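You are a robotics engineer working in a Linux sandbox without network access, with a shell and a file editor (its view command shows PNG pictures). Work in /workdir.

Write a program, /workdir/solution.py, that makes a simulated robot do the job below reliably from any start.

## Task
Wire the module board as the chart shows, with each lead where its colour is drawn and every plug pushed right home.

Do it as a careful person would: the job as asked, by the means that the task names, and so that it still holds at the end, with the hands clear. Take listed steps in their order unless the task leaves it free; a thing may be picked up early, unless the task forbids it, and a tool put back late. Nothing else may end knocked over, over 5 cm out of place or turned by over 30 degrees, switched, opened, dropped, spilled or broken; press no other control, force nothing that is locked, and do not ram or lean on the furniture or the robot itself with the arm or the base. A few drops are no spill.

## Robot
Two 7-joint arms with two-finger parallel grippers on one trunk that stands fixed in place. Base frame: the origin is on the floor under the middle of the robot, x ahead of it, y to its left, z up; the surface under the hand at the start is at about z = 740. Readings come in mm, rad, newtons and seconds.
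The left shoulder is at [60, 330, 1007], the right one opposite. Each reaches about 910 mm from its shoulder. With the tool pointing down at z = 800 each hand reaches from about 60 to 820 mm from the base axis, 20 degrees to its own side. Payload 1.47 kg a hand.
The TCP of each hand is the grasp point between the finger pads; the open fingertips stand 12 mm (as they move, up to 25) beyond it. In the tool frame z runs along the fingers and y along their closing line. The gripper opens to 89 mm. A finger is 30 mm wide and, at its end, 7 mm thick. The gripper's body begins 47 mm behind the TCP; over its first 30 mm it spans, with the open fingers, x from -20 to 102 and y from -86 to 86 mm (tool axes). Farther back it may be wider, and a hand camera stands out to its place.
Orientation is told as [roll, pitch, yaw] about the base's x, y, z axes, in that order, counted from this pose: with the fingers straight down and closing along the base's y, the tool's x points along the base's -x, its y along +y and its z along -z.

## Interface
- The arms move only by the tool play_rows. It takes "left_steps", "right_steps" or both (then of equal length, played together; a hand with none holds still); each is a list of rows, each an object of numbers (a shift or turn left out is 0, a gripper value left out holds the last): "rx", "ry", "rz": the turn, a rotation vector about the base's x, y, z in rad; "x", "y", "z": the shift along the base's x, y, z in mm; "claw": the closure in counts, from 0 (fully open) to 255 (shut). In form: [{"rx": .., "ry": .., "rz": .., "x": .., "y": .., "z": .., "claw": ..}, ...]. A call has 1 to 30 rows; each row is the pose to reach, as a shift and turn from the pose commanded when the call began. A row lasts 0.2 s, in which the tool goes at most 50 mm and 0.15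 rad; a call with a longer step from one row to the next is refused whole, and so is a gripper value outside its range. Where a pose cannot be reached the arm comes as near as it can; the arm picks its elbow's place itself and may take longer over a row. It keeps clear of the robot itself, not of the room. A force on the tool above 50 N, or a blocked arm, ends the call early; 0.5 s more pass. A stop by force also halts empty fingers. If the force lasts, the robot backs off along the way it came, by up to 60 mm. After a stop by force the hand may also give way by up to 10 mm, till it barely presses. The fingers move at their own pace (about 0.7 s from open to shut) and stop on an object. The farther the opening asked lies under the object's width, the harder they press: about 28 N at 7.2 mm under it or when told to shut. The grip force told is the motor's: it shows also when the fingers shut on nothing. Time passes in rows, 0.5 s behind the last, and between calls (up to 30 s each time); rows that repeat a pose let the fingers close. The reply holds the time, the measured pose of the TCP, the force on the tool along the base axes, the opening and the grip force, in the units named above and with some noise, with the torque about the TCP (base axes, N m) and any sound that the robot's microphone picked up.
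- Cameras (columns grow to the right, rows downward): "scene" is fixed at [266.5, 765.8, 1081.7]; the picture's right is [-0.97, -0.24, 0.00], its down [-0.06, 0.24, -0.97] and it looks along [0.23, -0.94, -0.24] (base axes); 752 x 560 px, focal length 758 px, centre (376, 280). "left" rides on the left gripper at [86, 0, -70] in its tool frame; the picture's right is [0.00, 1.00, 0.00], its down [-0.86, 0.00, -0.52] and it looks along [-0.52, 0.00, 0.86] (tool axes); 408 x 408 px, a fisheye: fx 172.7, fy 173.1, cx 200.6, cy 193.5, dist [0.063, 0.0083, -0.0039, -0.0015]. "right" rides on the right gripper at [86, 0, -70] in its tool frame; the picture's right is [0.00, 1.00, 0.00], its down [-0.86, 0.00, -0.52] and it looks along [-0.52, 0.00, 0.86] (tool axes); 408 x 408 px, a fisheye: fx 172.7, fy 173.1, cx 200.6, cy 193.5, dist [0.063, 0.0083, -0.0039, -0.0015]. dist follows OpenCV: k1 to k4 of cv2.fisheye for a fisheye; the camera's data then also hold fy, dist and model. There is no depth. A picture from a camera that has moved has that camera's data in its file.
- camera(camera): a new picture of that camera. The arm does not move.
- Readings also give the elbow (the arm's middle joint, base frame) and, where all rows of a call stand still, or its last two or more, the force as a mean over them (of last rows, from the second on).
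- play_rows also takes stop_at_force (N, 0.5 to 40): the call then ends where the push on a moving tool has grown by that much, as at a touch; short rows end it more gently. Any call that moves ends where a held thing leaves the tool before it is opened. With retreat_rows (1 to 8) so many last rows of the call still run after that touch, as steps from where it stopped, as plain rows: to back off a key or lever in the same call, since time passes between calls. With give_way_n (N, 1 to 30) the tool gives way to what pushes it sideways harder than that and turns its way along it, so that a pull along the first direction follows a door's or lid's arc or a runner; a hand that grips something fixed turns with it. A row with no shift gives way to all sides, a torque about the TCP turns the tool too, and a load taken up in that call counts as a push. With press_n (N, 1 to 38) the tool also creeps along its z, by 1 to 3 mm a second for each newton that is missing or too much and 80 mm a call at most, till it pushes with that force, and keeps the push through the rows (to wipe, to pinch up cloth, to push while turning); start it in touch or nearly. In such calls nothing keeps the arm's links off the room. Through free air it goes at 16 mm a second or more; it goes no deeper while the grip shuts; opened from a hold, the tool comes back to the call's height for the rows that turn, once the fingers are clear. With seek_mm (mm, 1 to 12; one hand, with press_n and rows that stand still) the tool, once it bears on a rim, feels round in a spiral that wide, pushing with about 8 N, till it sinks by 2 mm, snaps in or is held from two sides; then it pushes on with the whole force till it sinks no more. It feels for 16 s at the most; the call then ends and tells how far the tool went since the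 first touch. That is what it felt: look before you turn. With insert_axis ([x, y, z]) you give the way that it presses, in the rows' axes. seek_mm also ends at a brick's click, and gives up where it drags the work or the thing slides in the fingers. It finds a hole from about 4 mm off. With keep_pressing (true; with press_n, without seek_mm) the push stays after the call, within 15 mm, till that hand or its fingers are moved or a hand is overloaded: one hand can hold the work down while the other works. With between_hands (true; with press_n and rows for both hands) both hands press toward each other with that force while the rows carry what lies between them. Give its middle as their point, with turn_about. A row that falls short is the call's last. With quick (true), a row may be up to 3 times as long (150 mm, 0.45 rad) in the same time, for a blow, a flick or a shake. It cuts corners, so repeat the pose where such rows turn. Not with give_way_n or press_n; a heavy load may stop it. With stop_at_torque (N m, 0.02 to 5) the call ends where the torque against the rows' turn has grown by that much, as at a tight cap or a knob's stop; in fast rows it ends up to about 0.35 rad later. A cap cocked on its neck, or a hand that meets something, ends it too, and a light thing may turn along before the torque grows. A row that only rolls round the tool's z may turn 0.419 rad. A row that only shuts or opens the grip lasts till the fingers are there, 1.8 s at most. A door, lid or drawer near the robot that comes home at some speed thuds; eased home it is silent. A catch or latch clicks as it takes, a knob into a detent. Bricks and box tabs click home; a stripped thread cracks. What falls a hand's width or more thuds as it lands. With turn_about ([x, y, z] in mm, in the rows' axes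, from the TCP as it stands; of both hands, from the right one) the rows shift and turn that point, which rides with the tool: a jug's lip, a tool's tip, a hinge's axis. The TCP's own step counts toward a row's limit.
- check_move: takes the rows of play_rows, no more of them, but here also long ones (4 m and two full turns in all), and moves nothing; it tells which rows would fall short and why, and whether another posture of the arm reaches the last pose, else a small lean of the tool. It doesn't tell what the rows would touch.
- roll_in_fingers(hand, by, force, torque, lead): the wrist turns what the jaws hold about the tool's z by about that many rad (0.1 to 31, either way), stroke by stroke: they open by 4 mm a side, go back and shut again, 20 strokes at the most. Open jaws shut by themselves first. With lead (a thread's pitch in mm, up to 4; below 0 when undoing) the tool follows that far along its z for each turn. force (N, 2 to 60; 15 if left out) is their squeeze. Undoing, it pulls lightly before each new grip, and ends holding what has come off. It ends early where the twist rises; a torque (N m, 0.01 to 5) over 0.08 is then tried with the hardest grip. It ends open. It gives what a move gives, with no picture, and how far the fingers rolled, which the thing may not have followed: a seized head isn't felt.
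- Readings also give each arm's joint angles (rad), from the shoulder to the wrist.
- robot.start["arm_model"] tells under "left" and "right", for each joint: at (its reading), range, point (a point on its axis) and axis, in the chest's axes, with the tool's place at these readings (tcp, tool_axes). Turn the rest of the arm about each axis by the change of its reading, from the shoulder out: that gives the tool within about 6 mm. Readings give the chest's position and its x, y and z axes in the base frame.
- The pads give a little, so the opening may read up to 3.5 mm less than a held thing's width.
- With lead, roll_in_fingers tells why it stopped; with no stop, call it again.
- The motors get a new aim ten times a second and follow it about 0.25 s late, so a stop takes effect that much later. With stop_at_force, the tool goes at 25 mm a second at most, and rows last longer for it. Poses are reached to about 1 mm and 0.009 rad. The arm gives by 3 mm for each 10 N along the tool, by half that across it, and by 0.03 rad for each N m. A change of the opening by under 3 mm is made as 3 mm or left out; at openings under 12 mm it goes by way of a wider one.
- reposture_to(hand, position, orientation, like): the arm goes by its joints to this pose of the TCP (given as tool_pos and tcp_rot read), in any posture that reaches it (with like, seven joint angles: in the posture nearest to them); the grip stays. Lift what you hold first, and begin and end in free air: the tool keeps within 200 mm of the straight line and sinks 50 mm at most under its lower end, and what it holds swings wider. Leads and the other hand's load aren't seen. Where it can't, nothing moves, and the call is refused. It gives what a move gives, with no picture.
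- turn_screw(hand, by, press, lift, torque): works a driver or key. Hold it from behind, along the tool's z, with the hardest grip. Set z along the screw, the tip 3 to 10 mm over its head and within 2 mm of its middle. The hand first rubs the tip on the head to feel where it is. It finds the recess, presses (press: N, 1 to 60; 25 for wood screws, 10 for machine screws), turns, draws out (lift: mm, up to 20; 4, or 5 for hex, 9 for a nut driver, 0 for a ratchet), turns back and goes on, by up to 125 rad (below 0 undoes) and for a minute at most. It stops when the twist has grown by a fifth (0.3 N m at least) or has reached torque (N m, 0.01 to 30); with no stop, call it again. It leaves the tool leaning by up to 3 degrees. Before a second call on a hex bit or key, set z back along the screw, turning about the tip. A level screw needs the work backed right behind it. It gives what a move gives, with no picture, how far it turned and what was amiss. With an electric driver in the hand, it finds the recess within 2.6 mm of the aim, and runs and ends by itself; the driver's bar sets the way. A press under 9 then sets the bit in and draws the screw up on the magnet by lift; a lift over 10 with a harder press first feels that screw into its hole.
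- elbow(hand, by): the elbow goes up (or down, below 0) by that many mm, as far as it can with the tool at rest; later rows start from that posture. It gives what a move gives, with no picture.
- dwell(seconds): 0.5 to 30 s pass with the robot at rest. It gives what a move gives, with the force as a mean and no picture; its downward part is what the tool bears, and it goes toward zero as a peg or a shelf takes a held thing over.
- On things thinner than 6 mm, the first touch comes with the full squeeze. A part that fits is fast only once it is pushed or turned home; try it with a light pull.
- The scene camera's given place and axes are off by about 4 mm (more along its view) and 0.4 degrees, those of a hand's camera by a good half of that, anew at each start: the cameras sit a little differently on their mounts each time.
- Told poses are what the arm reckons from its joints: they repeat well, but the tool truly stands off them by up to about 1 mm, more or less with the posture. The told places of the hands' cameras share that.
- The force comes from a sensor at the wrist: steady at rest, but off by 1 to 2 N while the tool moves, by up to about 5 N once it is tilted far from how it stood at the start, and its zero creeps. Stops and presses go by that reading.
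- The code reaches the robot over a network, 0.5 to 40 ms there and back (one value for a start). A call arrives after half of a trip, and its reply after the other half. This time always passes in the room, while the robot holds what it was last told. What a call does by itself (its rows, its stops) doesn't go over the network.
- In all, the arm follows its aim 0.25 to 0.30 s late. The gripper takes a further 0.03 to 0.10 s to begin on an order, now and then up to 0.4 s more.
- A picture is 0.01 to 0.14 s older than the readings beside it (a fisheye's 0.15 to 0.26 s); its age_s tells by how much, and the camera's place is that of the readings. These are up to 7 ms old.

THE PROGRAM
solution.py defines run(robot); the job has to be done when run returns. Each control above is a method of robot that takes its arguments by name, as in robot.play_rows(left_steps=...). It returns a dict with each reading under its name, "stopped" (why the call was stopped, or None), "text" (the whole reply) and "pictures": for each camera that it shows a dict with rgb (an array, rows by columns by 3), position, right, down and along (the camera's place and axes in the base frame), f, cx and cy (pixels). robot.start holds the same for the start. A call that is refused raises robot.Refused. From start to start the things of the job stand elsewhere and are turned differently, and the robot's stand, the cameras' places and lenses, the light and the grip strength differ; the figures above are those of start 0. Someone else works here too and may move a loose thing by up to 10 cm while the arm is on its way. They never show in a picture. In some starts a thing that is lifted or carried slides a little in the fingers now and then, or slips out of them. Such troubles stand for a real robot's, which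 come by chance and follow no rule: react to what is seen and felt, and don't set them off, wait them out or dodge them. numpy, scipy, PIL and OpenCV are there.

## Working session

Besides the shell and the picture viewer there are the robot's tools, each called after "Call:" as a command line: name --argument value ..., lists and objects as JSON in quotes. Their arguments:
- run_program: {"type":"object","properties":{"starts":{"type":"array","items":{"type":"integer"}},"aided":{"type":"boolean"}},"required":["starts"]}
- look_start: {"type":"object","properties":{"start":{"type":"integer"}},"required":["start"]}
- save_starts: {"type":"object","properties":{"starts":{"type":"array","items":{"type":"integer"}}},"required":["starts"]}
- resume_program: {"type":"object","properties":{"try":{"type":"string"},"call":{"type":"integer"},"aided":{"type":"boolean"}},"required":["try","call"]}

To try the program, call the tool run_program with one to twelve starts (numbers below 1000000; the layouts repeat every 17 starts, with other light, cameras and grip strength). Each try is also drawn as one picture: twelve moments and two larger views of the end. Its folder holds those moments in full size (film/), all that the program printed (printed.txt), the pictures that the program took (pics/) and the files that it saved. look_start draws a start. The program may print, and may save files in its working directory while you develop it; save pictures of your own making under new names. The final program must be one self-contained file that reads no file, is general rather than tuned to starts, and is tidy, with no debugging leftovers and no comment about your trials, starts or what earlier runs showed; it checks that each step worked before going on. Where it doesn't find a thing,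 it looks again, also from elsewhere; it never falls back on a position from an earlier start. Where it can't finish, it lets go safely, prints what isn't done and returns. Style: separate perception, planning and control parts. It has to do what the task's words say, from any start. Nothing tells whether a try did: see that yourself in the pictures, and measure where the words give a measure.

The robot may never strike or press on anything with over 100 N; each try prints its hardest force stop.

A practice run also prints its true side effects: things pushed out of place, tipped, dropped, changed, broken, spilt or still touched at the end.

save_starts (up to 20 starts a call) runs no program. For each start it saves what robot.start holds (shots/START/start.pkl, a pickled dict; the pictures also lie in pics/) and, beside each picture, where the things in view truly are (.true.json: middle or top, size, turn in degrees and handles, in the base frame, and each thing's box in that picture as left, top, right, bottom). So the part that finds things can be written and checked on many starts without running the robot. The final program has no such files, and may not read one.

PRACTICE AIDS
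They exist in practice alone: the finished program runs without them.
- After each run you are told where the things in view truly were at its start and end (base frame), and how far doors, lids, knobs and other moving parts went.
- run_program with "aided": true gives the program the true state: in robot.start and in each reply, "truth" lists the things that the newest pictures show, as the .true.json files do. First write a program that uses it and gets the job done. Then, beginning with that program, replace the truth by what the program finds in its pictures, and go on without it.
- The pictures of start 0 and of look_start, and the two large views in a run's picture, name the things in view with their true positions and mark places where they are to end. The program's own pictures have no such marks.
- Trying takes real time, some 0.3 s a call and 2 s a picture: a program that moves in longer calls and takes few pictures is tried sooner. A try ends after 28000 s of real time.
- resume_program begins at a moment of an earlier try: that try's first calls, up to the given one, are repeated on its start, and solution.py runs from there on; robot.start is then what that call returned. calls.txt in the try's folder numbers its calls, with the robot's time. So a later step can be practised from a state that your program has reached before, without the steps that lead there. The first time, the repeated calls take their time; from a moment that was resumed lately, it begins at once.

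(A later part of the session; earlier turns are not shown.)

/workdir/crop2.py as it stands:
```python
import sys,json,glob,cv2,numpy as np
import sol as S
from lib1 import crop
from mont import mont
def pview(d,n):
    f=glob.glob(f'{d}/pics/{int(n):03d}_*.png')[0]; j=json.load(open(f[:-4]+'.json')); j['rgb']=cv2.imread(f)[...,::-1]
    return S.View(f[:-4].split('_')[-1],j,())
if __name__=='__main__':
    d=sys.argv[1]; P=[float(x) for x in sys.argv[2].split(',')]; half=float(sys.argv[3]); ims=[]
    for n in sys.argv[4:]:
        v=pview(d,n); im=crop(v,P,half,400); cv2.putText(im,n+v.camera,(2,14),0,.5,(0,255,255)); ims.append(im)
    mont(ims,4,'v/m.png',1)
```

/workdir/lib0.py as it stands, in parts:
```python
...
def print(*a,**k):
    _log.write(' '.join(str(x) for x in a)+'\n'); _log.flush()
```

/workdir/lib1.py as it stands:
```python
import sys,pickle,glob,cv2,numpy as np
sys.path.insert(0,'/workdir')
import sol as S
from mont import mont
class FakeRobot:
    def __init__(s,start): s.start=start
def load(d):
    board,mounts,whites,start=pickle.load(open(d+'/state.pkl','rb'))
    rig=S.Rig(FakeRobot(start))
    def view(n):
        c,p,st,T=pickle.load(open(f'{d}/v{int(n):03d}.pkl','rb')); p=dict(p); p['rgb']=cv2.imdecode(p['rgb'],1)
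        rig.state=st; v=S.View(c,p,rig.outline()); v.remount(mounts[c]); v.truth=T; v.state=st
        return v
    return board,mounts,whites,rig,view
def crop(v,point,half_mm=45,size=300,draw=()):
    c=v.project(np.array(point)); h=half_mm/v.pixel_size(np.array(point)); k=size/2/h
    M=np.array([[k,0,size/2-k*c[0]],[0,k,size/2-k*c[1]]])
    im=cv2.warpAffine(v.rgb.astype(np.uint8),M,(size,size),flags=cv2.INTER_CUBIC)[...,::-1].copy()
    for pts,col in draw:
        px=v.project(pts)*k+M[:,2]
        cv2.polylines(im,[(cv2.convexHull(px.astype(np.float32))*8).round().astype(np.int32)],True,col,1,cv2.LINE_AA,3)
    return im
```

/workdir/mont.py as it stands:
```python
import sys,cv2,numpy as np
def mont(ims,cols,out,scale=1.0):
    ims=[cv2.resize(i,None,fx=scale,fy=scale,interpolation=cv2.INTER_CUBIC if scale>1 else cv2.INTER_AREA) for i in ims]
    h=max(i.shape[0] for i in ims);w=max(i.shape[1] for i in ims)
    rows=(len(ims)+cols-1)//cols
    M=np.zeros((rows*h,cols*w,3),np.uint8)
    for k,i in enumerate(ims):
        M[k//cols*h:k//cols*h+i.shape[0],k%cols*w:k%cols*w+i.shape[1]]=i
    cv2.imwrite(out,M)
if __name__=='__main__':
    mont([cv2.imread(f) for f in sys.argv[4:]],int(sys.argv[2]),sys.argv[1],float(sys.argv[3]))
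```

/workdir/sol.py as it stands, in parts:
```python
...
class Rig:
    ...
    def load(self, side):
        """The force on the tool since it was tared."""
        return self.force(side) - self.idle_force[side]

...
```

```bash
cd /workdir && sed -n 1400,1420p solution.py && sed -n 1745,2017p solution.py
```

```text
# Viewpoints: x, y, height over the bench, heading, lean, and the camera's turn about the fingers.
# Those for the calibration are the left hand's, and are mirrored for the right one.
CALIBRATION_SPOTS = ((-70, 130, 150, -10, 10, 0), (-110, 60, 170, -20, 15, 90),
                     (-190, 90, 220, -15, 52, 180), (-70, 130, 130, -25, 50, 180))
CHART_SPOTS = ((-150, -20, 190, -10, 55, 180), (-230, 40, 160, 0, 65, 180))
# Those for finding plugs are counted from the place of interest, the first from before the board.
SURVEY_SPOTS = ((-245, 0, 135, 0, 28, 180), (-130, 0, 170, 0, 35, 180),
                (-170, 130, 150, -30, 35, 180), (-170, -130, 150, 30, 35, 180),
                (-50, 0, 200, 0, 15, 180), (-260, 0, 200, 0, 0, 180))

CORD_PULL_LIMIT, SNAG_LIMIT = 8.0, 3.5
SEATING_TOLERANCE = 1.0
MOST_STEPS, MOST_STARTS, MOST_RECHECKS = 70, 5, 3


class Wiring:
    """Looks, plans and acts until the board is wired."""

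    def __init__(self, robot):
        self.rig = Rig(robot)
        self.bench = None
            self.lay_down(job.side, job.grasp.tool(3))
        else:
            self.let_go(job.side)
        raise Setback(reason)

    def enter(self, side, home, sweeping):
        """Bring the held plug's nose into the socket below it; tells whether that worked."""
        rig = self.rig
        for again in (False, True):
            if again:
                rig.slide(side, shifted(home, (NOSE_LENGTH + 6) * UP), step=4, stop_at_force=6)
                rig.rake(side, 60)
            rig.slide(side, shifted(home, (NOSE_LENGTH + 1.5) * UP), step=4, stop_at_force=6)
            if (sweeping or again) and rig.holds(side):
                rig.sweep(side)
            if not rig.holds(side):
                return False
            if rig.seek(side, 9 if again else 6) and (rig.snapped or rig.is_caught(side)):
                return True
            rig.slide(side, shifted(rig.tool(side), 12 * UP), step=5, stop_at_force=15)
        return False

    def shake_out(self, side, number, home, attempt):
        """Lead the held plug up, away from its other end and back, so that its cord falls anew."""
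        board, plug = self.bench.board, self.bench.seated[number]
        other = self.bench.other_end(plug) or plug
        away = np.sign(within(board, plug.middle)[1] - within(board, other.middle)[1])
        behind = (-1) ** attempt
        for offset in ((0, 10 * away, 50), (0, 60 * away, 110),
                       (25 * behind, 25 * away, 55), (0, 0, 30)):
            self.rig.slide(side, shifted(home, board[:3, :3] @ offset), stop_at_force=SNAG_LIMIT)

    def feel_seating(self, side, number):
        """How far the plug in a socket stands proud; one that is nearly home is pressed down.

        It is felt until two readings agree, since a pinched cord lifts a plug again only slowly.
        """
        rim = self.bench.board[2, 3]
        arm_error = self.rim_heights.get(side, rim) - rim
        gauge = shifted(gauge_pose(self.bench.seated[number]), arm_error * UP)
        last = None
        for _ in range(6):
            nearly = last is not None and abs(last - SEATING_TOLERANCE) < 0.3
            proud = self.rig.tamp(side, gauge, TAMPING_FORCE if nearly else TOUCHING_FORCE)
            if proud is None:
                continue
            if last is not None and (min(proud, last) > 1.5 * SEATING_TOLERANCE
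                                     or abs(proud - last) < 0.5):
                return proud
            last = proud
        return np.inf if last is None else last

    def grip_afresh(self, side, grasp):
        """Close the fingers on a standing plug; tells whether they hold it."""
        rig = self.rig
        rig.set_gap(side, grasp.opening)
        rig.slide(side, grasp.tool(), step=5, stop_at_force=10)
        rig.rest()
        rig.tare(side)
        rig.set_gap(side, 0)
        rig.snapped = False
        return rig.holds(side)

    def clear_under(self, side, number, home, attempt):
        """Clear the socket under the held plug of cords and enter it, or else lay the plug down."""
        rig = self.rig
        rig.rake(side, 55 + 8 * attempt)
        self.shake_out(side, number, home, attempt)
        if self.enter(side, home, True):
            return True
        rig.slide(side, shifted(home, 30 * UP - 90 * self.bench.board[:3, 0]))
        rig.slide(side, shifted(rig.tool(side), -60 * UP), step=5, stop_at_force=4)
        return False

    def is_hindered(self, side, grasp):
        """Whether something kept the fingers from reaching a grasp or from closing there."""
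        return (self.rig.gap(side) > HELD_GAP
                or distance(self.rig.tool(side)[:3, 3], grasp.tool()[:3, 3]) > 5)

    def press_home(self, side, number, latched, expected=False):
        """See that the plug in a socket is right home, and let go of it.

        A plug that has not latched, or that was home before, is gripped afresh and pushed again.
        Any other that stands proud is taken out while the socket is cleared of cords.
        One that cannot be gripped for cords counts as present only if it is expected there.
        """
        rig, plug, mouth = self.rig, self.bench.seated[number], self.bench.socket(number)
        grasp, present, home = socket_grasps(plug)[0], True, False
        for attempt in range(7):
            proud = self.feel_seating(side, number) if latched else np.inf
            present, home = proud > -2 * SEATING_TOLERANCE, proud < SEATING_TOLERANCE
            if home or attempt == 6:
                break
            if not self.grip_afresh(side, grasp):
                present, home = expected and self.is_hindered(side, grasp), plug in self.proven
                break
            if plug in self.proven:
                if home := not rig.push(side, mouth):
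                    break
                self.proven.remove(plug)
            elif not latched and attempt % 3 < 2:
                rig.pull(side, mouth, 2.5)
                rig.seek(side)
                latched = rig.push(side, mouth)
            elif not rig.pull(side, mouth, NOSE_LENGTH + 6):
                latched = True
            elif present := self.clear_under(side, number, grasp.tool(), attempt):
                latched = rig.push(side, mouth)
            else:
                break
        if not present:
            del self.bench.seated[number]
        elif home:
            self.proven.add(plug)
            self.unsure.discard(number)
        self.let_go(side)

    def plug_in(self, job):
        """Take the held plug from just over its socket right home."""
        rig, bench, side, home = self.rig, self.bench, job.side, job.route[-1][0]
        rig.rest()
        rig.tare(side)
        self.unsure.add(job.socket)
        if not self.enter(side, home, False):
            rig.slide(side, job.route[-2][0], step=6)
            self.take_back(job, len(job.route) - 2, "the plug did not find its socket")
        latched = rig.push(side, bench.socket(job.socket), lean=1.5)
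        bench.loose = [plug for plug in bench.loose if plug is not job.plug]
        bench.seated[job.socket] = Plug(job.plug.colour, job.goal)
        self.press_home(side, job.socket, latched)
        if job.socket not in bench.seated:
            raise Setback("the plug did not stay in its socket")

    def perform(self, job):
        """Take a plug and bring it to the job's goal."""
        rig, bench = self.rig, self.bench
        standing = [number for number, plug in bench.seated.items() if plug is job.plug]
        if standing:
            self.take(job)
        else:
            job = self.take_flat(self.close_in(job))
        bench.failed_grasps.append(job.grasp.tool())
        for number in standing:
            if not rig.pull(job.side, bench.socket(number), NOSE_LENGTH + 6):
                self.let_go(job.side)
                raise Setback("the plug did not come out of its socket")
            del bench.seated[number]
        for passed, (tool, joints) in enumerate(job.route[1:3]):
            lifted = rig.slide(job.side, tool, step=8, stop_at_force=CORD_PULL_LIMIT)
            if not lifted and (rig.state["stopped"] or not rig.swing(job.side, joints, tool)):
                self.take_back(job, passed, "the plug is held back")
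        self.focus = 0.6 * within(bench.board, job.goal[:3, 3])[1]
        route = job.route[3:-1]
        passed = self.carry(job, route)
        if passed < len(route):
            self.take_back(job, passed + 2, "the cord or the arm is held back")
        if job.socket is None:
            self.setbacks[job.plug.colour] += 1
            self.lay_down(job.side, job.route[-1][0])
        else:
            self.plug_in(job)
            self.setbacks[job.plug.colour] = 0
        if standing:
            bench.failed_grasps.pop()
        else:
            bench.failed_grasps.clear()

    # ---- The whole board -------------------------------------------------------------

    def feel_again(self, number, expected=True):
        """Press the plug in a socket home once more, or strike it off if the socket is empty."""
        plug = self.bench.seated[number]
        grasp = socket_grasps(plug)[0]
        self.unsure.add(number)
        for side in nearer_first(plug.middle):
            self.work_with(side)
            if self.move_to(side, grasp.tool(LIFT + 15)):
                self.press_home(side, number, True, expected)
                self.views = []
                return

    def inspect(self, numbers):
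        """Look at these sockets and feel those that seem amiss; tells whether any really were."""
        bench, before, odd = self.bench, set(self.bench.seated), {}
        for group in np.array_split(np.arange(len(SOCKETS)), 4):
            if chosen := sorted(set(group.tolist()) & set(numbers)):
                y = SOCKETS[chosen, 1].mean()
                sides = nearer_first(bench.socket(chosen[0]))
                views = self.look_from(sides, (-120, y, 70, 0, 55, 180)) + [self.look("scene")]
                for number in chosen:
                    plug = (bench.seated.get(number)
                            or Plug(bench.wiring[number], bench.home(number, 0)))
                    match = standing_match(self.sights(views, plug.colour, plug), plug.pose)
                    if (match > 0.45) != (number in bench.seated):
                        odd[number] = plug
        bench.seated.update(odd)
        doubted_colours = {plug.colour for plug in odd.values()}
        bench.loose = [plug for plug in bench.loose if plug.colour not in doubted_colours]
        for number in odd:
            self.feel_again(number, expected=number not in before)
        self.unsure &= set(bench.seated)
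        return set(bench.seated) != before

    def attempt(self, job):
        """Try a job; a moving cord can pry up a plug, so all that are in must be felt again."""
        self.unsure.update(self.bench.seated)
        try:
            self.perform(job)
        except Setback as setback:
            print(f"Setback with the {job.plug.colour} lead: {setback}.")
            self.setbacks[job.plug.colour] += 1
        self.withdraw(self.side)

    def take_stock(self):
        """Find out what is in the doubtful sockets, which are all if a plug was heard to pop."""
        doubted = self.unsure - set(self.bench.seated)
        if self.rig.popped:
            self.rig.popped, doubted = False, set(range(len(SOCKETS)))
            self.unsure.update(doubted)
        self.inspect(doubted)

    def due_rechecks(self):
        return [number for number in sorted(self.unsure & set(self.bench.seated))
                if self.rechecks[number] < MOST_RECHECKS]

    def wire(self):
        """Work until every socket has its plug and has passed inspection, or nothing more helps."""
        everywhere = range(len(SOCKETS))
        for _ in range(MOST_STEPS):
            self.take_stock()
            if job := self.choose():
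                self.attempt(job)
            elif unfinished := self.colours_to_do():
                if not self.inspect(everywhere):
                    self.restarts.update(unfinished)
                    self.views, self.focus = [], -self.focus
            elif doubted := self.due_rechecks():
                self.rechecks.update(doubted)
                for number in doubted:
                    self.feel_again(number)
            elif not self.inspect(everywhere) and not self.due_rechecks():
                return

    def shortcomings(self):
        """What is not done, in words."""
        if self.bench is None or not self.bench.wiring:
            yield "No lead has been plugged in."
            return
        for number, colour in enumerate(self.bench.wiring):
            socket = f"socket {number + 1} from the left"
            if number not in self.bench.seated:
                yield f"There is no {colour} plug in {socket}."
            elif number in self.unsure:
                yield f"The {colour} plug in {socket} may not be right home."

    def stand_clear(self):
        """Let go of whatever is still held and take both hands away from the work."""
        for side in (self.side, OTHER_SIDE[self.side]):
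            if self.rig.gap(side) < NARROW - 1:
                self.let_go(side)
            self.park(side)


def run(robot):
    wiring = Wiring(robot)
    try:
        wiring.get_bearings()
        wiring.wire()
    except (Unfinished, robot.Refused) as reason:
        print("The work was broken off:", reason)
    if wiring.bench is not None:
        wiring.stand_clear()
    print("\n".join(wiring.shortcomings()) or "The board is wired, with every plug home.")
```

```bash
cd /workdir && ls runs | tail -8 && ls runs/043* | head -30 && cat t33.py && cat lib2.py
```

```text
043_start81
043_start82
043_start83
043_start84
043_start85
043_start86
044_start76
045_start62
runs/043_start75:
calls.txt
film
film.png
pics
printed.txt
solution.py

runs/043_start76:
calls.txt
film
film.png
pics
printed.txt
solution.py

runs/043_start77:
calls.txt
film
film.png
pics
printed.txt
solution.py

runs/043_start78:
calls.txt
film
film.png
pics
printed.txt
import sys,glob,json,cv2,numpy as np
import sol as S
from lib1 import crop
from mont import mont
from crop2 import pview
ims=[]
for a in sys.argv[1:]:
    d,P=a.split(':'); d='runs/'+d; P=np.array([float(x) for x in P.split(',')])
    ns=sorted(int(f.split('/')[-1].split('_')[0]) for f in glob.glob(d+'/pics/*.png'))[-10:]
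    vs=[(n,pview(d,n)) for n in ns]
    hand=sorted([(np.linalg.norm(v.pose[:3,3]-P),n,v) for n,v in vs if v.camera!='scene'],key=lambda t:t[0])[:2]
    sc=[(0,n,v) for n,v in vs if v.camera=='scene']
    for _,n,v in hand+[sc[0],sc[-1]][:1]:
        im=crop(v,P,45,260); cv2.putText(im,d[-11:]+':%d'%n,(2,14),0,.45,(0,255,255)); ims.append(im)
mont(ims,6,'v/m.png',1)
# offline access to runs of the final build (pictures only)
import sys,json,glob,cv2,pickle,numpy as np
import sol as S
from lib1 import crop,FakeRobot
from mont import mont
np.set_printoptions(precision=2,suppress=True,linewidth=200)
CAM=S.make_pose([86,0,-70],np.array([[0,1,0],[-0.857,0,-0.515],[-0.515,0,0.857]]).T)
def load(d):
    names={int(f.split('/')[-1].split('_')[0]):f for f in glob.glob(d+'/pics/*.png')}
    mounts={}
    def view(n):
        f=names[int(n)]; j=json.load(open(f[:-4]+'.json')); j['rgb']=cv2.imread(f)[...,::-1]; c=f[:-4].split('_')[-1]
        v=S.View(c,j,())
        if c!='scene':
            tool=v.told@np.linalg.inv(CAM); v.robot_parts=[S.carried(tool,p) for p in S.hand_parts(30)]; v.tool=tool
        v.remount(mounts.get(c,np.zeros(6))); return v
    ns=sorted(n for n in names if n)[:12]
    views=[view(n) for n in ns]; board=S.find_board(views[:3]) 
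    if board is None: board=S.find_board(views)
    board=S.calibrate(views,board,3)[0]; board[2,3]=776
    board,m,useful=S.calibrate(views,board,0); mounts.update(m)
    whites={c:S.white_of([v for v in views if v.camera==c],board) for c in useful}
    return board,mounts,whites,view
```

```bash
cd /workdir && ls -la runs/043_start80 && tail -5 runs/043_start80/calls.txt | cut -c1-400 && wc -l runs/043_start*/calls.txt && cat runs/043_start80/printed.txt && cat seq.py && cat t22.py && cat sm.sh lg.sh && cat src/dbg.py
```

```text
total 1412
drwxr-xr-x   4 agent agent    4096 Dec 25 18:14 .
drwxr-xr-x 149 agent agent    4096 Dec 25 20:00 ..
-rw-r--r--   1 agent agent   18322 Jan  1  1970 calls.txt
drwxr-xr-x   2 agent agent    4096 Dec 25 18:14 film
-rw-r--r--   1 agent agent 1304757 Jan  1  1970 film.png
drwxr-xr-x   2 agent agent    4096 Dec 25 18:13 pics
-rw-r--r--   1 agent agent     105 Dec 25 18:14 printed.txt
-rw-r--r--   1 agent agent   95139 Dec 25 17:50 solution.py
818 1398.5 s camera
819 1398.5 s camera
820 1399.8 s reposture_to
821 1401.5 s reposture_to
822 1403.2 s reposture_to
   732 runs/043_start75/calls.txt
  2948 runs/043_start76/calls.txt
   702 runs/043_start77/calls.txt
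   887 runs/043_start78/calls.txt
   818 runs/043_start79/calls.txt
   822 runs/043_start80/calls.txt
  1117 runs/043_start81/calls.txt
   723 runs/043_start82/calls.txt
   980 runs/043_start83/calls.txt
   721 runs/043_start84/calls.txt
   714 runs/043_start85/calls.txt
   942 runs/043_start86/calls.txt
 12106 total
Setback with the black lead: the plug did not find its socket.
The board is wired, with every plug home.
import sys,glob,re
d=sys.argv[1]; t0=float(sys.argv[2]); t1=float(sys.argv[3])
pics=sorted([f.split('/')[-1][:-4] for f in glob.glob(d+'/pics/*.png') if not f.split('/')[-1].startswith('000')],key=lambda s:int(s.split('_')[0]))
out=[];k=0
for l in open(d+'/calls.txt'):
    n,t,_,kind=l.split()[:4]
    s={'play_rows':'p','reposture_to':'r','dwell':'d','camera':'C'}[kind]
    if s=='C':
        s='[%s@%.0f]'%(pics[k].replace('_','')[:len(pics[k].split('_')[0])+1],float(t)); k+=1
    if t0<=float(t)<=t1: out.append(s)
s=''.join(out)
print(re.sub(r'(p{4,}|r{4,})',lambda m:'%s%d '%(m.group(1)[0],len(m.group(1))),s))
from lib1 import *
ims=[]
for a in sys.argv[1:]:
    d,n,k=a.split(':'); board,mounts,whites,rig,view=load('runs/'+d); b=S.Bench(board); v=view(n); h=b.home(int(k),0)
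    im=crop(v,h[:3,3]+[-20,0,10],110 if v.camera=='scene' else 70,330); cv2.putText(im,a,(2,14),0,.5,(0,255,255)); ims.append(im)
mont(ims,4,'v/m.png',1)
#!/bin/bash
# compact: one line per job
for d in "$@"; do echo "== $d"; grep -E "^(JOB|  REJOB|SETBACK|END|NO|REFUSED|PRESSED|REPRESSED|MISSED|  TAMPED|SEAT|Trace|[A-Za-z]*Error)|PIC|passed its limit|blocked|thud" $d/log.txt | awk '/PIC/{p=$2;next} /^JOB/{printf "\n#%s %s %s",p,$2,$3; job=$0; next} /REJOB/{job=$0;next} {if(job!=""){sub(/^ *(RE)?JOB t=[0-9]* [a-z]*/,"",job); printf "%s",job; job=""}; if(/^SEAT/){if($4!=1||$5<0.6)printf " S%s:%s/%s",$2,$4,$5} else if(/passed its limit|blocked/){printf " |FORCESTOP %s %s",$1,$3} else if(/thud/){printf " |THUD %s",$1} else printf " |%s",$0}' | sed -e 's/  */ /g' -e 's/\[ /[/g' -e 's/\.\([] ]\)/\1/g' -e "s/PRESSED True True \[[^]]*\]/OK/g" -e "s/| TAMPED /T/g" -e 's/ d[0-9-]* a-[12] r-*0 o30//' -e 's/lean/L/' -e 's/SETBACK the plug/SB/g'| cut -c1-${W:-260}; echo; done
#!/bin/bash
# lg.sh dir from to : trimmed log between sim times
awk -v a=$2 -v b=$3 '{if(match($0,/t=[0-9.]+/)){t=substr($0,RSTART+2,RLENGTH-2)+0}; if(t>=a&&t<=b)print}' $1/log.txt | grep -v "${4:-XXXX}" | sed -e 's/ q \[[^]]*\]//' -e 's/ el \[[^]]*\]//' -e "s/'insert_axis': \[0, 0, -1\], //" -e 's/the [a-z]* tool went since the first touch:/went/' -e 's/stopped in row [0-9]* ([a-z]* hand):/STOP/' -e 's/; the commanded pose.*//' -e 's/the force on the tool changed by as much as was asked/force/' -e 's/it sank and bears again, or is held from two sides/sank/' -e 's/  */ /g' -e 's/\[ /[/g' -e 's/ \]/]/g' -e 's/ gap / g/' | cut -c1-200


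# ---------------- debugging (stripped from the final program) ----------------
import pickle, time, traceback
np.set_printoptions(precision=2, suppress=True, linewidth=250)
_LOG = []
_G = dict(n=0, calls=0, truth={}, t0=time.time())
def log(*a):
    if not _LOG: _LOG.append(open('log.txt', 'w'))
    _LOG[0].write(' '.join(str(x) for x in a).replace('array', '').replace('np.float64','') + '\n'); _LOG[0].flush()
def _truth(reply):
    T = reply.get('truth')
    if T is None: return None
    if isinstance(T, dict): T = T.get('things', T)
    return [t for t in T if t['name'].endswith('plug')]
def note_move(rig, side, what, extra):
    r = rig.state
    lines = [l for l in r['text'].split('\n') if l and not l.startswith(('left_', 'right_', 'chest', 'time')) and 'joints allow' not in l and 'stops so far' not in l]
    log(f"   t={r['time']:.1f} {side[0]} {what}", np.array(r[side + '_tool_pos']), 'F', rig.force(side), 'gap', r[side + '_finger_gap'], 'q', rig.joints(side),
        'dq%.2f' % np.abs(rig.joints(side) - extra).max() if what == 'swing' else extra or '', 'el', np.array(r[side + '_elbow']).round(), '|'.join(lines)[:260])
def note_picture(rig, camera, reply):
    _G['n'] += 1
    p = dict(reply['pictures'][camera]); p['rgb'] = cv2.imencode('.png', np.asarray(p['rgb']))[1]
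    T = _truth(reply)
    if T is not None: _G['truth'] = T
    st = {k: v for k, v in rig.state.items() if k not in ('pictures', 'truth', 'arm_model')}
    pickle.dump((camera, p, st, T), open('v%03d.pkl' % _G['n'], 'wb'))
    log('  PIC', _G['n'], camera)
def note_state(w):
    pickle.dump((w.bench.board, w.mounts, w.whites, {k: v for k, v in w.rig.robot.start.items() if k != 'pictures'}), open('state.pkl', 'wb'))
def note_plugs(tag, bench, plugs):
    for p in plugs:
        T = [t for t in _G['truth'] if t['name'] == p.colour + ' plug']
        e = ''
        if T:
            q = min(T, key=lambda t: distance(t['centre'], p.middle)); e = 'err %s tilt %s' % ((p.middle - q['centre']).round(1), q.get('tilt'))
        log(tag, p.colour, within(bench.board, p.middle).round(), 'h%.0f p%.0f m%.2f' % (heading_of(p.pose) / DEG, pitch_of(p.pose) / DEG, p.match), e)
def note_job(w, j, tag):
    if w.rig.state['time'] > 2600: raise Unfinished('debug time limit')
    g = j.grasp.grip; lean = np.arctan2(g[0, 2], -g[2, 2]) / DEG; ends = carried(g, [[x, 0, FINGER_END] for x in (-15, 15)])
    log(tag, 't=%.0f' % w.rig.state['time'], j.plug.colour, within(w.bench.board, j.plug.middle).round(), 'h%.0f p%.0f' % (heading_of(j.plug.pose) / DEG, pitch_of(j.plug.pose) / DEG), j.side[0],
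        'lean%.0f d%.0f a%.0f%s r%.0f o%.0f' % (lean, -5 - ends[:, 2].min(), ends[:, 0].max() - 10, ' FLIP' if g[1, 1] < 0 else '', np.arcsin(j.grasp.frame[2, 1]) / DEG, j.grasp.opening), '->', j.socket,
        'f%.0f' % (np.arctan2(j.goal[0, 1], -j.goal[1, 1]) / DEG), '' if j.socket is not None else within(w.bench.board, j.goal[:3, 3]).round(), 'turn%.0f' % (j.turn / DEG), 'c%.1f' % j.cost)
def note_hold(w, j, pose, match):
    tool = w.rig.tool(j.side); want = tool @ np.linalg.inv(j.grasp.grip)
    d = np.linalg.inv(want) @ pose
    out = ['HOLD' if match else '  HOLD2', 'gap', w.rig.gap(j.side), 'est', d[:3, 3].round(1), (rotation_vector(d[:3, :3])[1:] / DEG).round(), 'm%.2f' % match]
    T = [t for t in _G['truth'] if t['name'] == j.plug.colour + ' plug']
    if T:
        q = min(T, key=lambda t: distance(t['centre'], want[:3, 3]))
        out += ['true', within(want, q['centre']).round(1), 'tilt', q.get('tilt')]
    log(*out)
    pickle.dump((j.plug.colour, j.side, j.grasp.grip, j.socket, j.goal, [(p.colour, p.pose) for p in w.bench.seated.values()]), open('h%03d.pkl' % _G['n'], 'wb'))
_run = run
def run(robot):
    try:
        _run(robot)
    except Exception:
        log(traceback.format_exc()); print('CRASH', traceback.format_exc()[-300:])
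    log('END real=%.0f' % (time.time() - _G['t0']))
```

View /workdir/v/m.png

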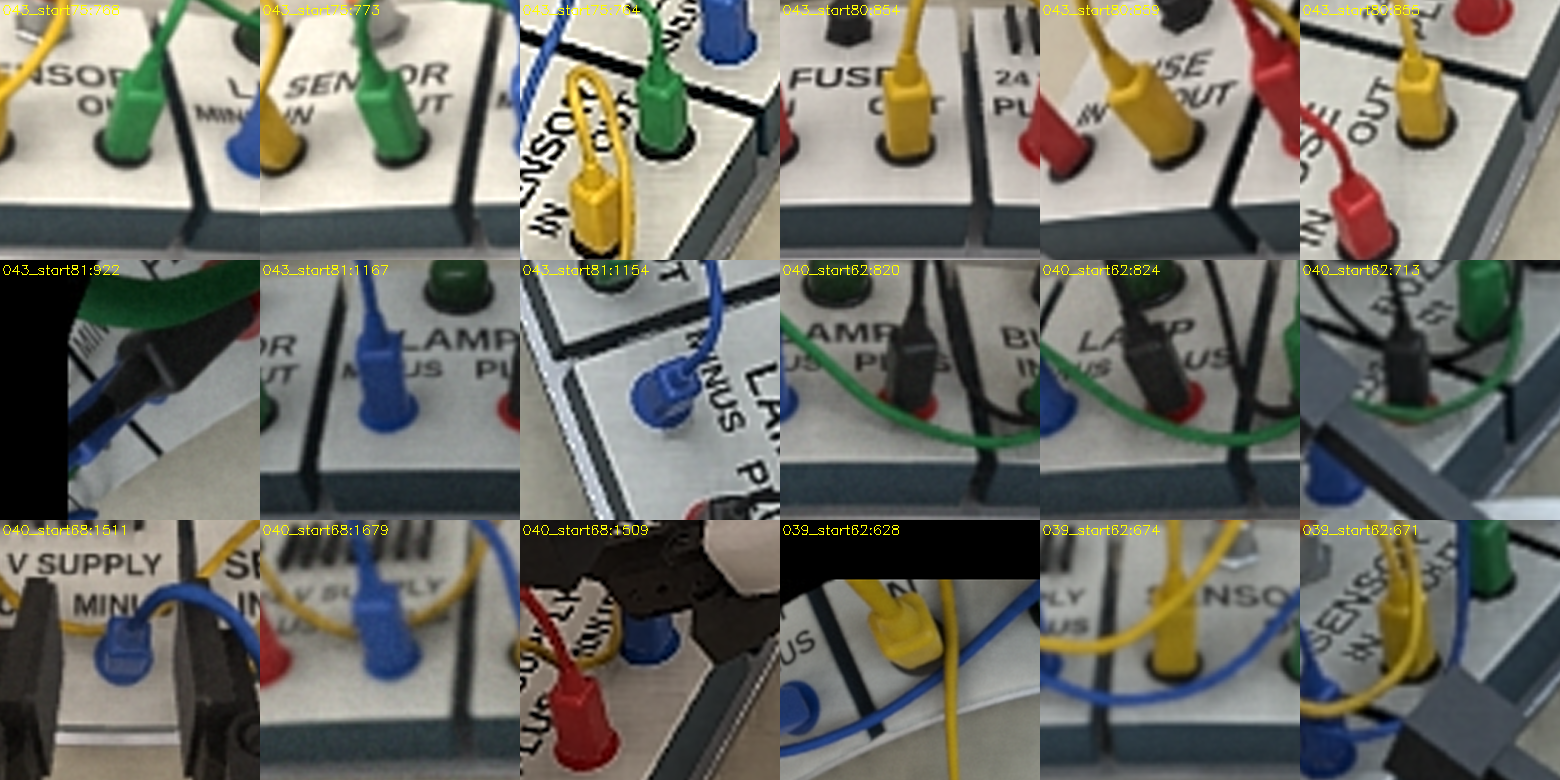

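```bash
cd /workdir && grep -l "t33.py" /tmp/bash_jobs.*/*/* 2>/dev/null | head; ls /tmp/bash_jobs.*/ | wc -l; sed -n 20,45p solution.py; sed -n 122,165p solution.py; sed -n 664,690p solution.py; sed -n 1055,1070p solution.py; sed -n 1512,1532p solution.py
```

```text
1
# ======================================================================================

COLOURS = ("red", "yellow", "green", "blue", "black")
SIDES = {"left": 1, "right": -1}
OTHER_SIDE = {"left": "right", "right": "left"}
DEG = np.pi / 180
UP = np.array([0.0, 0.0, 1.0])
FINGERS_DOWN = np.diag([-1.0, 1.0, -1.0])
BENCH_HEIGHT = 740.0

# A plug's frame has its origin in the middle and x toward the nose.
TIP, FRONT, REAR, TAIL = 28.0, 12.0, -18.0, -28.0
BODY_HALF, NOSE_RADIUS, CORD_RADIUS = 7.0, 4.0, 2.0
CORD_LENGTH = 300.0

# The board's frame has its origin amid the row of sockets, x toward the chart and z up.
SOCKETS = np.array([[0.0, (2 - i // 2) * 98 + (-24 if i % 2 else 24), 0.0] for i in range(10)])
RING_RADIUS = 11.0
BENCH = -36.0
MODULES = np.array([[-26.0, -243.0, BENCH], [84.0, 243.0, -1.0]])
BASE_PLATE = np.array([[-31.0, -265.0, BENCH], [90.0, 265.0, BENCH + 4]])
RAISED_PARTS = np.array([[42.0, -230.0, BENCH], [86.0, 230.0, 32.0]])
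WORK_ZONE = np.array([[-305.0, -480.0, BENCH], [75.0, 450.0, 90.0]])

FINGER_END, FINGER_HALF_WIDTH = 25.0, 15.0


@lru_cache(maxsize=None)
def hand_parts(gap):
    """The convex parts of a hand at this opening, as points in the tool frame."""
    inner, wide = gap / 2, FINGER_HALF_WIDTH
    finger = [block(-wide, wide, inner, inner + 7, 17, FINGER_END, 5),
              block(-wide, wide, inner, inner + 13, -12, 17, 8),
              block(-13, 13, inner, inner + 22, -28, -12),
              block(-10, 10, 4, inner + 51, -50, -28)]
    return finger + [part * [1, -1, 1] for part in finger] + [
        block(-25, 35, -54, 54, -150, -47, 18),
        block(-56, -30, -15, 15, -118, -80, 15),
        prism([(74, -73), (95, -62), (111, -84), (91, -96)], -12, 12),
        prism([(35, -112), (88, -82), (93, -91), (40, -122)], -5, 5)]


def circle(x, radius, count=8):
    angles = np.arange(count) * 2 * np.pi / count
    return np.column_stack([np.full(count, x), radius * np.cos(angles), radius * np.sin(angles)])


def rounded_square(x, half, corner):
    flat = half - corner
    return np.array([(x, a * y, b * z) for y, z in ((half, flat), (flat, half))
                     for a in (-1, 1) for b in (-1, 1)])


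PLUG_PARTS = (np.vstack([rounded_square(x, BODY_HALF, 1.5) for x in (REAR, FRONT)]),
              np.vstack([circle(FRONT, NOSE_RADIUS), circle(TIP, NOSE_RADIUS)]),
              np.vstack([circle(REAR, NOSE_RADIUS), circle(TAIL, 2.5)]),
              np.vstack([circle(TAIL, CORD_RADIUS), circle(TAIL - 9, CORD_RADIUS)]))


@dataclass(eq=False)
class Plug:
    colour: str
    pose: np.ndarray
    match: float = 1.0

    @property
    def middle(self):
        return self.pose[:3, 3]


# ======================================================================================

OPEN, NARROW, ASTRIDE = 30.0, 22.0, 9.5
HELD_GAP, END_WIDTH = 2 * BODY_HALF, 6.0
NOSE_LENGTH = TIP - FRONT
LIFT, HOVER = 45.0, 110.0
# Over the sockets: where a lead held by one plug dangles free, and where it just touches the bench.
DANGLING, TOUCHING = 270.0, 220.0
TIGHTEST_ELBOW = 2.92
# By how much the empty hand may be raised at the start and at the goal of a move.
DETOURS = ((0, 0), (60, 0), (0, 60), (60, 60), (130, 60), (60, 130), (130, 130), (200, 200))

# Ways of gripping with what they cost: the hand's lean over the cord in degrees, and how much
# deeper than the bench would allow the fingers reach at which opening.
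LEANS = {30: 0.0, 22: 0.5, 36: 0.9, 14: 1.5}
STEEPER_LEANS = {**LEANS, 44: 1.5}
MOVING_LEANS = {10: 0.0, 30: 0.3, -10: 0.3, -30: 0.6, -50: 1.0}
REACHES = ((5, OPEN, 0.0), (2.5, OPEN, 0.4), (0, OPEN, 0.8), (5, NARROW, 1.2), (0, NARROW, 2.0))

# What the arms keep off, in the board's frame: the board, the chart and the bench's flanks.
KEEP_OFF = (MODULES, BASE_PLATE, RAISED_PARTS,
            np.array([[-330.0, -2000, -800], [2000, 2000, BENCH]]),
            np.array([[115.0, -450, BENCH], [2000, 450, 260]]),
            np.array([[-330.0, 440, BENCH], [2000, 2000, 40]]),
            np.array([[-2000.0, -2000, -800], [2000, -585, 2000]]))


            if bench.clearance(carried(goal @ grasp.grip, hand_points(OPEN)), plug) > 1:
                yield from jobs_toward(bench, grasp, None, goal, cost)


def socket_grasps(plug):
    """The grasps of a plug that stands in a socket, with room to press it further."""
    return [Grasp(plug, plug.pose, grip_pose(lean, 5, -5), NARROW + 4, cost)
            for lean, cost in LEANS.items()]


def gauge_pose(plug):
    """The tool's pose with the fingertips astride a standing plug's boot, on its rear shoulder."""
    axes = grip_pose(30)[:3, :3]
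    return plug.pose @ make_pose([REAR, 0, -1] - axes @ [-FINGER_HALF_WIDTH, 0, FINGER_END], axes)


            raise Unfinished("the module board was not found")
        return views, board

    def feel_height(self, side):
        """Feel with the fingertips how high the sockets' rims are, as this arm reckons."""
        rig, board = self.rig, self.bench.board
        between = carried(board, SIDES[side] * SOCKETS[2:4].mean(axis=0))
        spot = viewpoint(board, 0, 0, 0, 0, 30, 180)
        fingers = carried(spot, hand_points(OPEN))
        tips = fingers[fingers[:, 2] < fingers[:, 2].min() + 0.1].mean(axis=0)
        spot = shifted(spot, between - tips)
        if not (self.move_to(side, shifted(spot, 50 * UP))
                and rig.slide(side, shifted(spot, 9 * UP))):
            return
        rig.slide(side, shifted(spot, -8 * UP), step=2, stop_at_force=3)
        height = carried(rig.tool(side), hand_points(OPEN))[:, 2].min()
        if rig.state["stopped"] and abs(height - between[2]) < 5:
            self.rim_heights[side] = height
        rig.slide(side, shifted(spot, 50 * UP))

    def calibrate_cameras(self, views):
```

```bash
cd /workdir && cat > t37.py <<'E'
import sys,glob,pickle,re,numpy as np
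for d in sys.argv[1:]:
    fs=sorted(glob.glob(d+'/v[0-9]*.pkl'))
    if not fs: continue
    hist={}
    for f in fs:
        cam,p,st,T=pickle.load(open(f,'rb'))
        if not T: continue
        for t in T:
            c=np.array(t['centre'])
            if 786<c[2]<793 and t.get('tilt',0)>80:
                key=(t['name'][:-5],int(round(c[0]/25)),int(round(c[1]/25)))
                h=hist.setdefault(key,[])
                if not h or abs(h[-1][1]-c[2])>0.05: h.append((round(st['time']),round(float(c[2]),2)))
    print('==',d)
    for k,h in hist.items():
        if max(z for _,z in h)>788.15 : print('  ',k,h)
E
python3 t37.py runs/040_start* runs/039_start* 2>&1 | cut -c1-220; grep -n "log(" src/p*.py | cut -c1-220
```

```text
== runs/040_start62
== runs/040_start64
== runs/040_start65
== runs/040_start66
== runs/040_start67
== runs/040_start68
== runs/040_start69
== runs/040_start70
== runs/040_start71
== runs/040_start72
== runs/040_start73
== runs/040_start74
== runs/039_start46
== runs/039_start50
== runs/039_start52
== runs/039_start53
== runs/039_start55
== runs/039_start57
== runs/039_start58
== runs/039_start59
== runs/039_start60
== runs/039_start61
== runs/039_start62
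== runs/039_start63
src/p2.py:205:            if np.abs(np.log(np.abs(steps[1:] / steps[:-1]))).max() < 0.3:
src/p4.py:201:        log("  TAMPED", round((self.tool(side) - gauge)[2, 3], 1), self.gap(side))  #DBG
src/p4.py:225:                log("  refused", side, joints.round(2), traceback.format_exc()[-160:].strip())  #DBG
src/p4.py:228:                    log("REFUSED", joints.round(1))  #DBG
src/p5.py:52:        log("NO WAY", side, tool[:3, 3].round(), len(goals))  #DBG
src/p5.py:76:                log("NO: SNAG", (rig.tool(side)[:3, 3] - start[:3, 3]).round())  #DBG
src/p5.py:140:        log("FELT", side, round(height, 2), side in self.rim_heights)  #DBG
src/p5.py:159:        log("BOARD", self.bench.board[:3, 3].round(2), round(heading_of(self.bench.board) / DEG, 2), dict(useful))  #DBG
src/p5.py:171:            log("CHART", list(readings.values()))  #DBG
src/p5.py:309:        log("  AT", (rig.tool(side)[:3, 3] - grasp.tool()[:3, 3]).round(1))  #DBG
src/p5.py:317:        log("MISSED", (rig.tool(side)[:3, 3] - grasp.tool()[:3, 3]).round(1), rig.gap(side))  #DBG
src/p5.py:331:            log("NO: EDGES", rig.gap(job.side), rolled is not None)  #DBG
src/p5.py:384:            log("NO: not found")  #DBG
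src/p5.py:432:        log("NO: CURE")  #DBG
src/p5.py:463:                log("NO: NO GRIP", rig.gap(side), (rig.tool(side)[:3, 3] - grasp.tool()[:3, 3]).round())  #DBG
src/p5.py:467:                log("NO: SHOVE")  #DBG
src/p5.py:476:                log("NO: stuck")  #DBG
src/p5.py:483:            log("NO PLUG in", number, rig.gap(side))  #DBG
src/p5.py:501:        log("PRESSED", latched, True, (rig.tool(side)[:3, 3] - home[:3, 3]).round(1))  #DBG
src/p5.py:553:                log("REPRESSED", number, number not in self.unsure, number in self.bench.seated)  #DBG
src/p5.py:569:                    log("SEAT", number, plug.colour, int(number in bench.seated), round(match, 2))  #DBG
src/p5.py:587:            log("SETBACK", setback)  #DBG
src/p5.py:596:            log("NO: POP heard")  #DBG
```

```bash
cd /workdir && python3 - <<'E'
import pickle,glob
fs=sorted(glob.glob('runs/040_start62/v[0-9]*.pkl')); print(len(fs))
for f in fs[-6:]:
    cam,p,st,T=pickle.load(open(f,'rb')); print(f,cam,st['time']); 
    for t in (T or [])[:10]: print('   ',{k:v for k,v in t.items() if k in('name','centre','tilt')})
E
grep -E "TAMPED|REPRESSED|FELT" runs/040_start62/log.txt | tr '\n' ' ' | sed 's/  */ /g'
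```

```text
72
runs/040_start62/v067.pkl left 1215.6
    {'name': 'red plug', 'centre': [702.0, 220.0, 788.0], 'tilt': 1}
    {'name': 'red plug', 'centre': [702.0, 122.0, 788.0], 'tilt': 1}
    {'name': 'yellow plug', 'centre': [702.0, 24.0, 788.0], 'tilt': 1}
    {'name': 'yellow plug', 'centre': [702.0, 172.0, 788.0], 'tilt': 1}
    {'name': 'green plug', 'centre': [702.0, -172.0, 788.0], 'tilt': 0}
    {'name': 'green plug', 'centre': [702.0, -24.0, 788.0], 'tilt': 1}
    {'name': 'black plug', 'centre': [702.0, -220.0, 788.0], 'tilt': 0}
    {'name': 'black plug', 'centre': [702.0, -122.0, 789.0], 'tilt': 1}
    {'name': 'blue plug', 'centre': [702.0, 73.0, 788.0], 'tilt': 1}
    {'name': 'blue plug', 'centre': [702.0, -74.0, 788.0], 'tilt': 1}
runs/040_start62/v068.pkl scene 1215.6
    {'name': 'red plug', 'centre': [702.0, 220.0, 788.0], 'tilt': 1}
    {'name': 'red plug', 'centre': [702.0, 122.0, 788.0], 'tilt': 1}
    {'name': 'yellow plug', 'centre': [702.0, 24.0, 788.0], 'tilt': 1}
    {'name': 'yellow plug', 'centre': [702.0, 172.0, 788.0], 'tilt': 1}
    {'name': 'green plug', 'centre': [702.0, -172.0, 788.0], 'tilt': 0}
    {'name': 'green plug', 'centre': [702.0, -24.0, 788.0], 'tilt': 1}
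    {'name': 'black plug', 'centre': [702.0, -220.0, 788.0], 'tilt': 0}
    {'name': 'black plug', 'centre': [702.0, -122.0, 789.0], 'tilt': 1}
    {'name': 'blue plug', 'centre': [702.0, 73.0, 788.0], 'tilt': 1}
    {'name': 'blue plug', 'centre': [702.0, -74.0, 788.0], 'tilt': 1}
runs/040_start62/v069.pkl right 1227.3
    {'name': 'red plug', 'centre': [702.0, 220.0, 788.0], 'tilt': 1}
    {'name': 'red plug', 'centre': [702.0, 122.0, 788.0], 'tilt': 1}
    {'name': 'yellow plug', 'centre': [702.0, 24.0, 788.0], 'tilt': 1}
    {'name': 'yellow plug', 'centre': [702.0, 172.0, 788.0], 'tilt': 1}
    {'name': 'green plug', 'centre': [702.0, -172.0, 788.0], 'tilt': 0}
    {'name': 'green plug', 'centre': [702.0, -24.0, 788.0], 'tilt': 1}
    {'name': 'black plug', 'centre': [702.0, -220.0, 788.0], 'tilt': 0}
    {'name': 'black plug', 'centre': [702.0, -122.0, 789.0], 'tilt': 1}
    {'name': 'blue plug', 'centre': [702.0, 73.0, 788.0], 'tilt': 1}
    {'name': 'blue plug', 'centre': [702.0, -74.0, 788.0], 'tilt': 1}
runs/040_start62/v070.pkl scene 1227.3
    {'name': 'red plug', 'centre': [702.0, 220.0, 788.0], 'tilt': 1}
    {'name': 'red plug', 'centre': [702.0, 122.0, 788.0], 'tilt': 1}
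    {'name': 'yellow plug', 'centre': [702.0, 24.0, 788.0], 'tilt': 1}
    {'name': 'yellow plug', 'centre': [702.0, 172.0, 788.0], 'tilt': 1}
    {'name': 'green plug', 'centre': [702.0, -172.0, 788.0], 'tilt': 0}
    {'name': 'green plug', 'centre': [702.0, -24.0, 788.0], 'tilt': 1}
    {'name': 'black plug', 'centre': [702.0, -220.0, 788.0], 'tilt': 0}
    {'name': 'black plug', 'centre': [702.0, -122.0, 789.0], 'tilt': 1}
    {'name': 'blue plug', 'centre': [702.0, 73.0, 788.0], 'tilt': 1}
    {'name': 'blue plug', 'centre': [702.0, -74.0, 788.0], 'tilt': 1}
runs/040_start62/v071.pkl right 1229.8
    {'name': 'red plug', 'centre': [702.0, 220.0, 788.0], 'tilt': 1}
    {'name': 'red plug', 'centre': [702.0, 122.0, 788.0], 'tilt': 1}
    {'name': 'yellow plug', 'centre': [702.0, 24.0, 788.0], 'tilt': 1}
    {'name': 'yellow plug', 'centre': [702.0, 172.0, 788.0], 'tilt': 1}
    {'name': 'green plug', 'centre': [702.0, -172.0, 788.0], 'tilt': 0}
    {'name': 'green plug', 'centre': [702.0, -24.0, 788.0], 'tilt': 1}
    {'name': 'black plug', 'centre': [702.0, -220.0, 788.0], 'tilt': 0}
    {'name': 'black plug', 'centre': [702.0, -122.0, 789.0], 'tilt': 1}
    {'name': 'blue plug', 'centre': [702.0, 73.0, 788.0], 'tilt': 1}
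    {'name': 'blue plug', 'centre': [702.0, -74.0, 788.0], 'tilt': 1}
runs/040_start62/v072.pkl scene 1229.8
    {'name': 'red plug', 'centre': [702.0, 220.0, 788.0], 'tilt': 1}
    {'name': 'red plug', 'centre': [702.0, 122.0, 788.0], 'tilt': 1}
    {'name': 'yellow plug', 'centre': [702.0, 24.0, 788.0], 'tilt': 1}
    {'name': 'yellow plug', 'centre': [702.0, 172.0, 788.0], 'tilt': 1}
    {'name': 'green plug', 'centre': [702.0, -172.0, 788.0], 'tilt': 0}
    {'name': 'green plug', 'centre': [702.0, -24.0, 788.0], 'tilt': 1}
    {'name': 'black plug', 'centre': [702.0, -220.0, 788.0], 'tilt': 0}
    {'name': 'black plug', 'centre': [702.0, -122.0, 789.0], 'tilt': 1}
    {'name': 'blue plug', 'centre': [702.0, 73.0, 788.0], 'tilt': 1}
    {'name': 'blue plug', 'centre': [702.0, -74.0, 788.0], 'tilt': 1}
FELT left 775.97 True FELT right 775.95 True TAMPED 0.0 9.9 TAMPED -0.3 9.9 TAMPED 0.1 9.5 TAMPED 0.1 9.1 TAMPED -0.0 9.9 TAMPED -0.2 10.3 TAMPED 6.0 6.5 TAMPED 4.9 6.8 TAMPED 0.1 9.5 TAMPED -0.3 9.1 TAMPED 0.2 9.9 TAMPED 0.5 9.9 TAMPED -0.4 9.9 TAMPED 0.0 9.5 TAMPED -0.1 9.9 TAMPED -0.2 9.9 TAMPED 0.3 9.9 TAMPED 0.5 9.9 TAMPED 1.1 9.9 TAMPED 0.4 10.3 TAMPED 0.6 8.7 TAMPED -0.1 9.9 TAMPED -0.0 9.9 TAMPED 0.5 9.9 TAMPED 0.1 10.3 REPRESSED 0 True True TAMPED 0.3 10.3 TAMPED 0.1 9.1 REPRESSED 1 True True TAMPED 3.5 9.1 TAMPED 3.2 9.9 REPRESSED 2 True True TAMPED 4.5 9.9 TAMPED 4.0 10.6 REPRESSED 3 False True TAMPED 0.5 9.9 TAMPED 0.3 9.9 REPRESSED 4 True True TAMPED 0.2 9.9 TAMPED 0.1 9.9 REPRESSED 5 True True TAMPED 0.2 9.9 TAMPED 0.1 9.9 REPRESSED 6 True True TAMPED 0.4 10.3 TAMPED 0.4 10.3 REPRESSED 7 True True TAMPED 0.1 8.7 TAMPED -0.0 9.5 REPRESSED 8 True True TAMPED 8.4 6.8 TAMPED 0.5 9.5 TAMPED 0.5 9.5 REPRESSED 3 True True 
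```

```bash
cd /workdir && cat > t37.py <<'E'
import sys,glob,pickle,re,numpy as np
for d in sys.argv[1:]:
    fs=sorted(glob.glob(d+'/v[0-9]*.pkl'))
    if not fs: continue
    hist={}; tl=0
    for f in fs:
        cam,p,st,T=pickle.load(open(f,'rb'))
        if not T: continue
        tl=st['time']
        for t in T:
            c=np.array(t['centre'])
            if 786<c[2]<797 and t.get('tilt',0)<12:
                key=None
                for k in hist:
                    if k[0]==t['name'][:-5] and abs(k[1]-c[0])+abs(k[2]-c[1])<8: key=k
                key=key or (t['name'][:-5],int(c[0]),int(c[1]))
                h=hist.setdefault(key,[])
                if not h or abs(h[-1][1]-c[2])>0.05: h.append((round(st['time']),round(float(c[2]))))
    print('==',d,round(tl),len(hist))
    for k,h in hist.items():
        if max(z for _,z in h)>788.15 : print('  ',k,h)
E
python3 t37.py runs/040_start* runs/039_start* runs/038_start* 2>&1 | cut -c1-220
```

```text
== runs/040_start62 1230 10
   ('black', 702, -122) [(821, 789)]
== runs/040_start64 1235 10
== runs/040_start65 1349 10
== runs/040_start66 1482 10
== runs/040_start67 1463 10
   ('blue', 652, 123) [(159, 789), (1440, 788)]
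== runs/040_start68 2595 10
   ('blue', 652, 24) [(307, 788), (1630, 789), (2279, 788), (2576, 789)]
   ('blue', 652, -124) [(395, 788), (1191, 789), (1630, 788)]
== runs/040_start69 1437 10
== runs/040_start70 1290 10
== runs/040_start71 1236 10
   ('black', 601, -119) [(701, 789), (1210, 788)]
== runs/040_start72 1278 10
== runs/040_start73 1759 10
   ('yellow', 652, -26) [(586, 789), (1742, 788)]
== runs/040_start74 1429 10
   ('yellow', 602, 271) [(617, 789), (1086, 788)]
== runs/039_start46 2063 10
   ('blue', 602, -74) [(152, 788), (354, 789)]
   ('blue', 602, 74) [(228, 788), (354, 790), (604, 788)]
   ('black', 602, -219) [(1368, 788), (1381, 789), (2043, 788)]
   ('green', 602, -172) [(2043, 789)]
== runs/039_start50 1228 10
   ('blue', 652, -24) [(234, 788), (1076, 789)]
== runs/039_start52 1114 10
== runs/039_start53 1189 10
== runs/039_start55 1057 10
== runs/039_start57 1203 10
   ('green', 603, 76) [(552, 789)]
== runs/039_start58 882 10
== runs/039_start59 920 10
== runs/039_start60 860 10
== runs/039_start61 972 10
== runs/039_start62 963 10
   ('blue', 702, 74) [(156, 789), (203, 791)]
   ('yellow', 702, 24) [(867, 789)]
== runs/039_start63 1172 10
```

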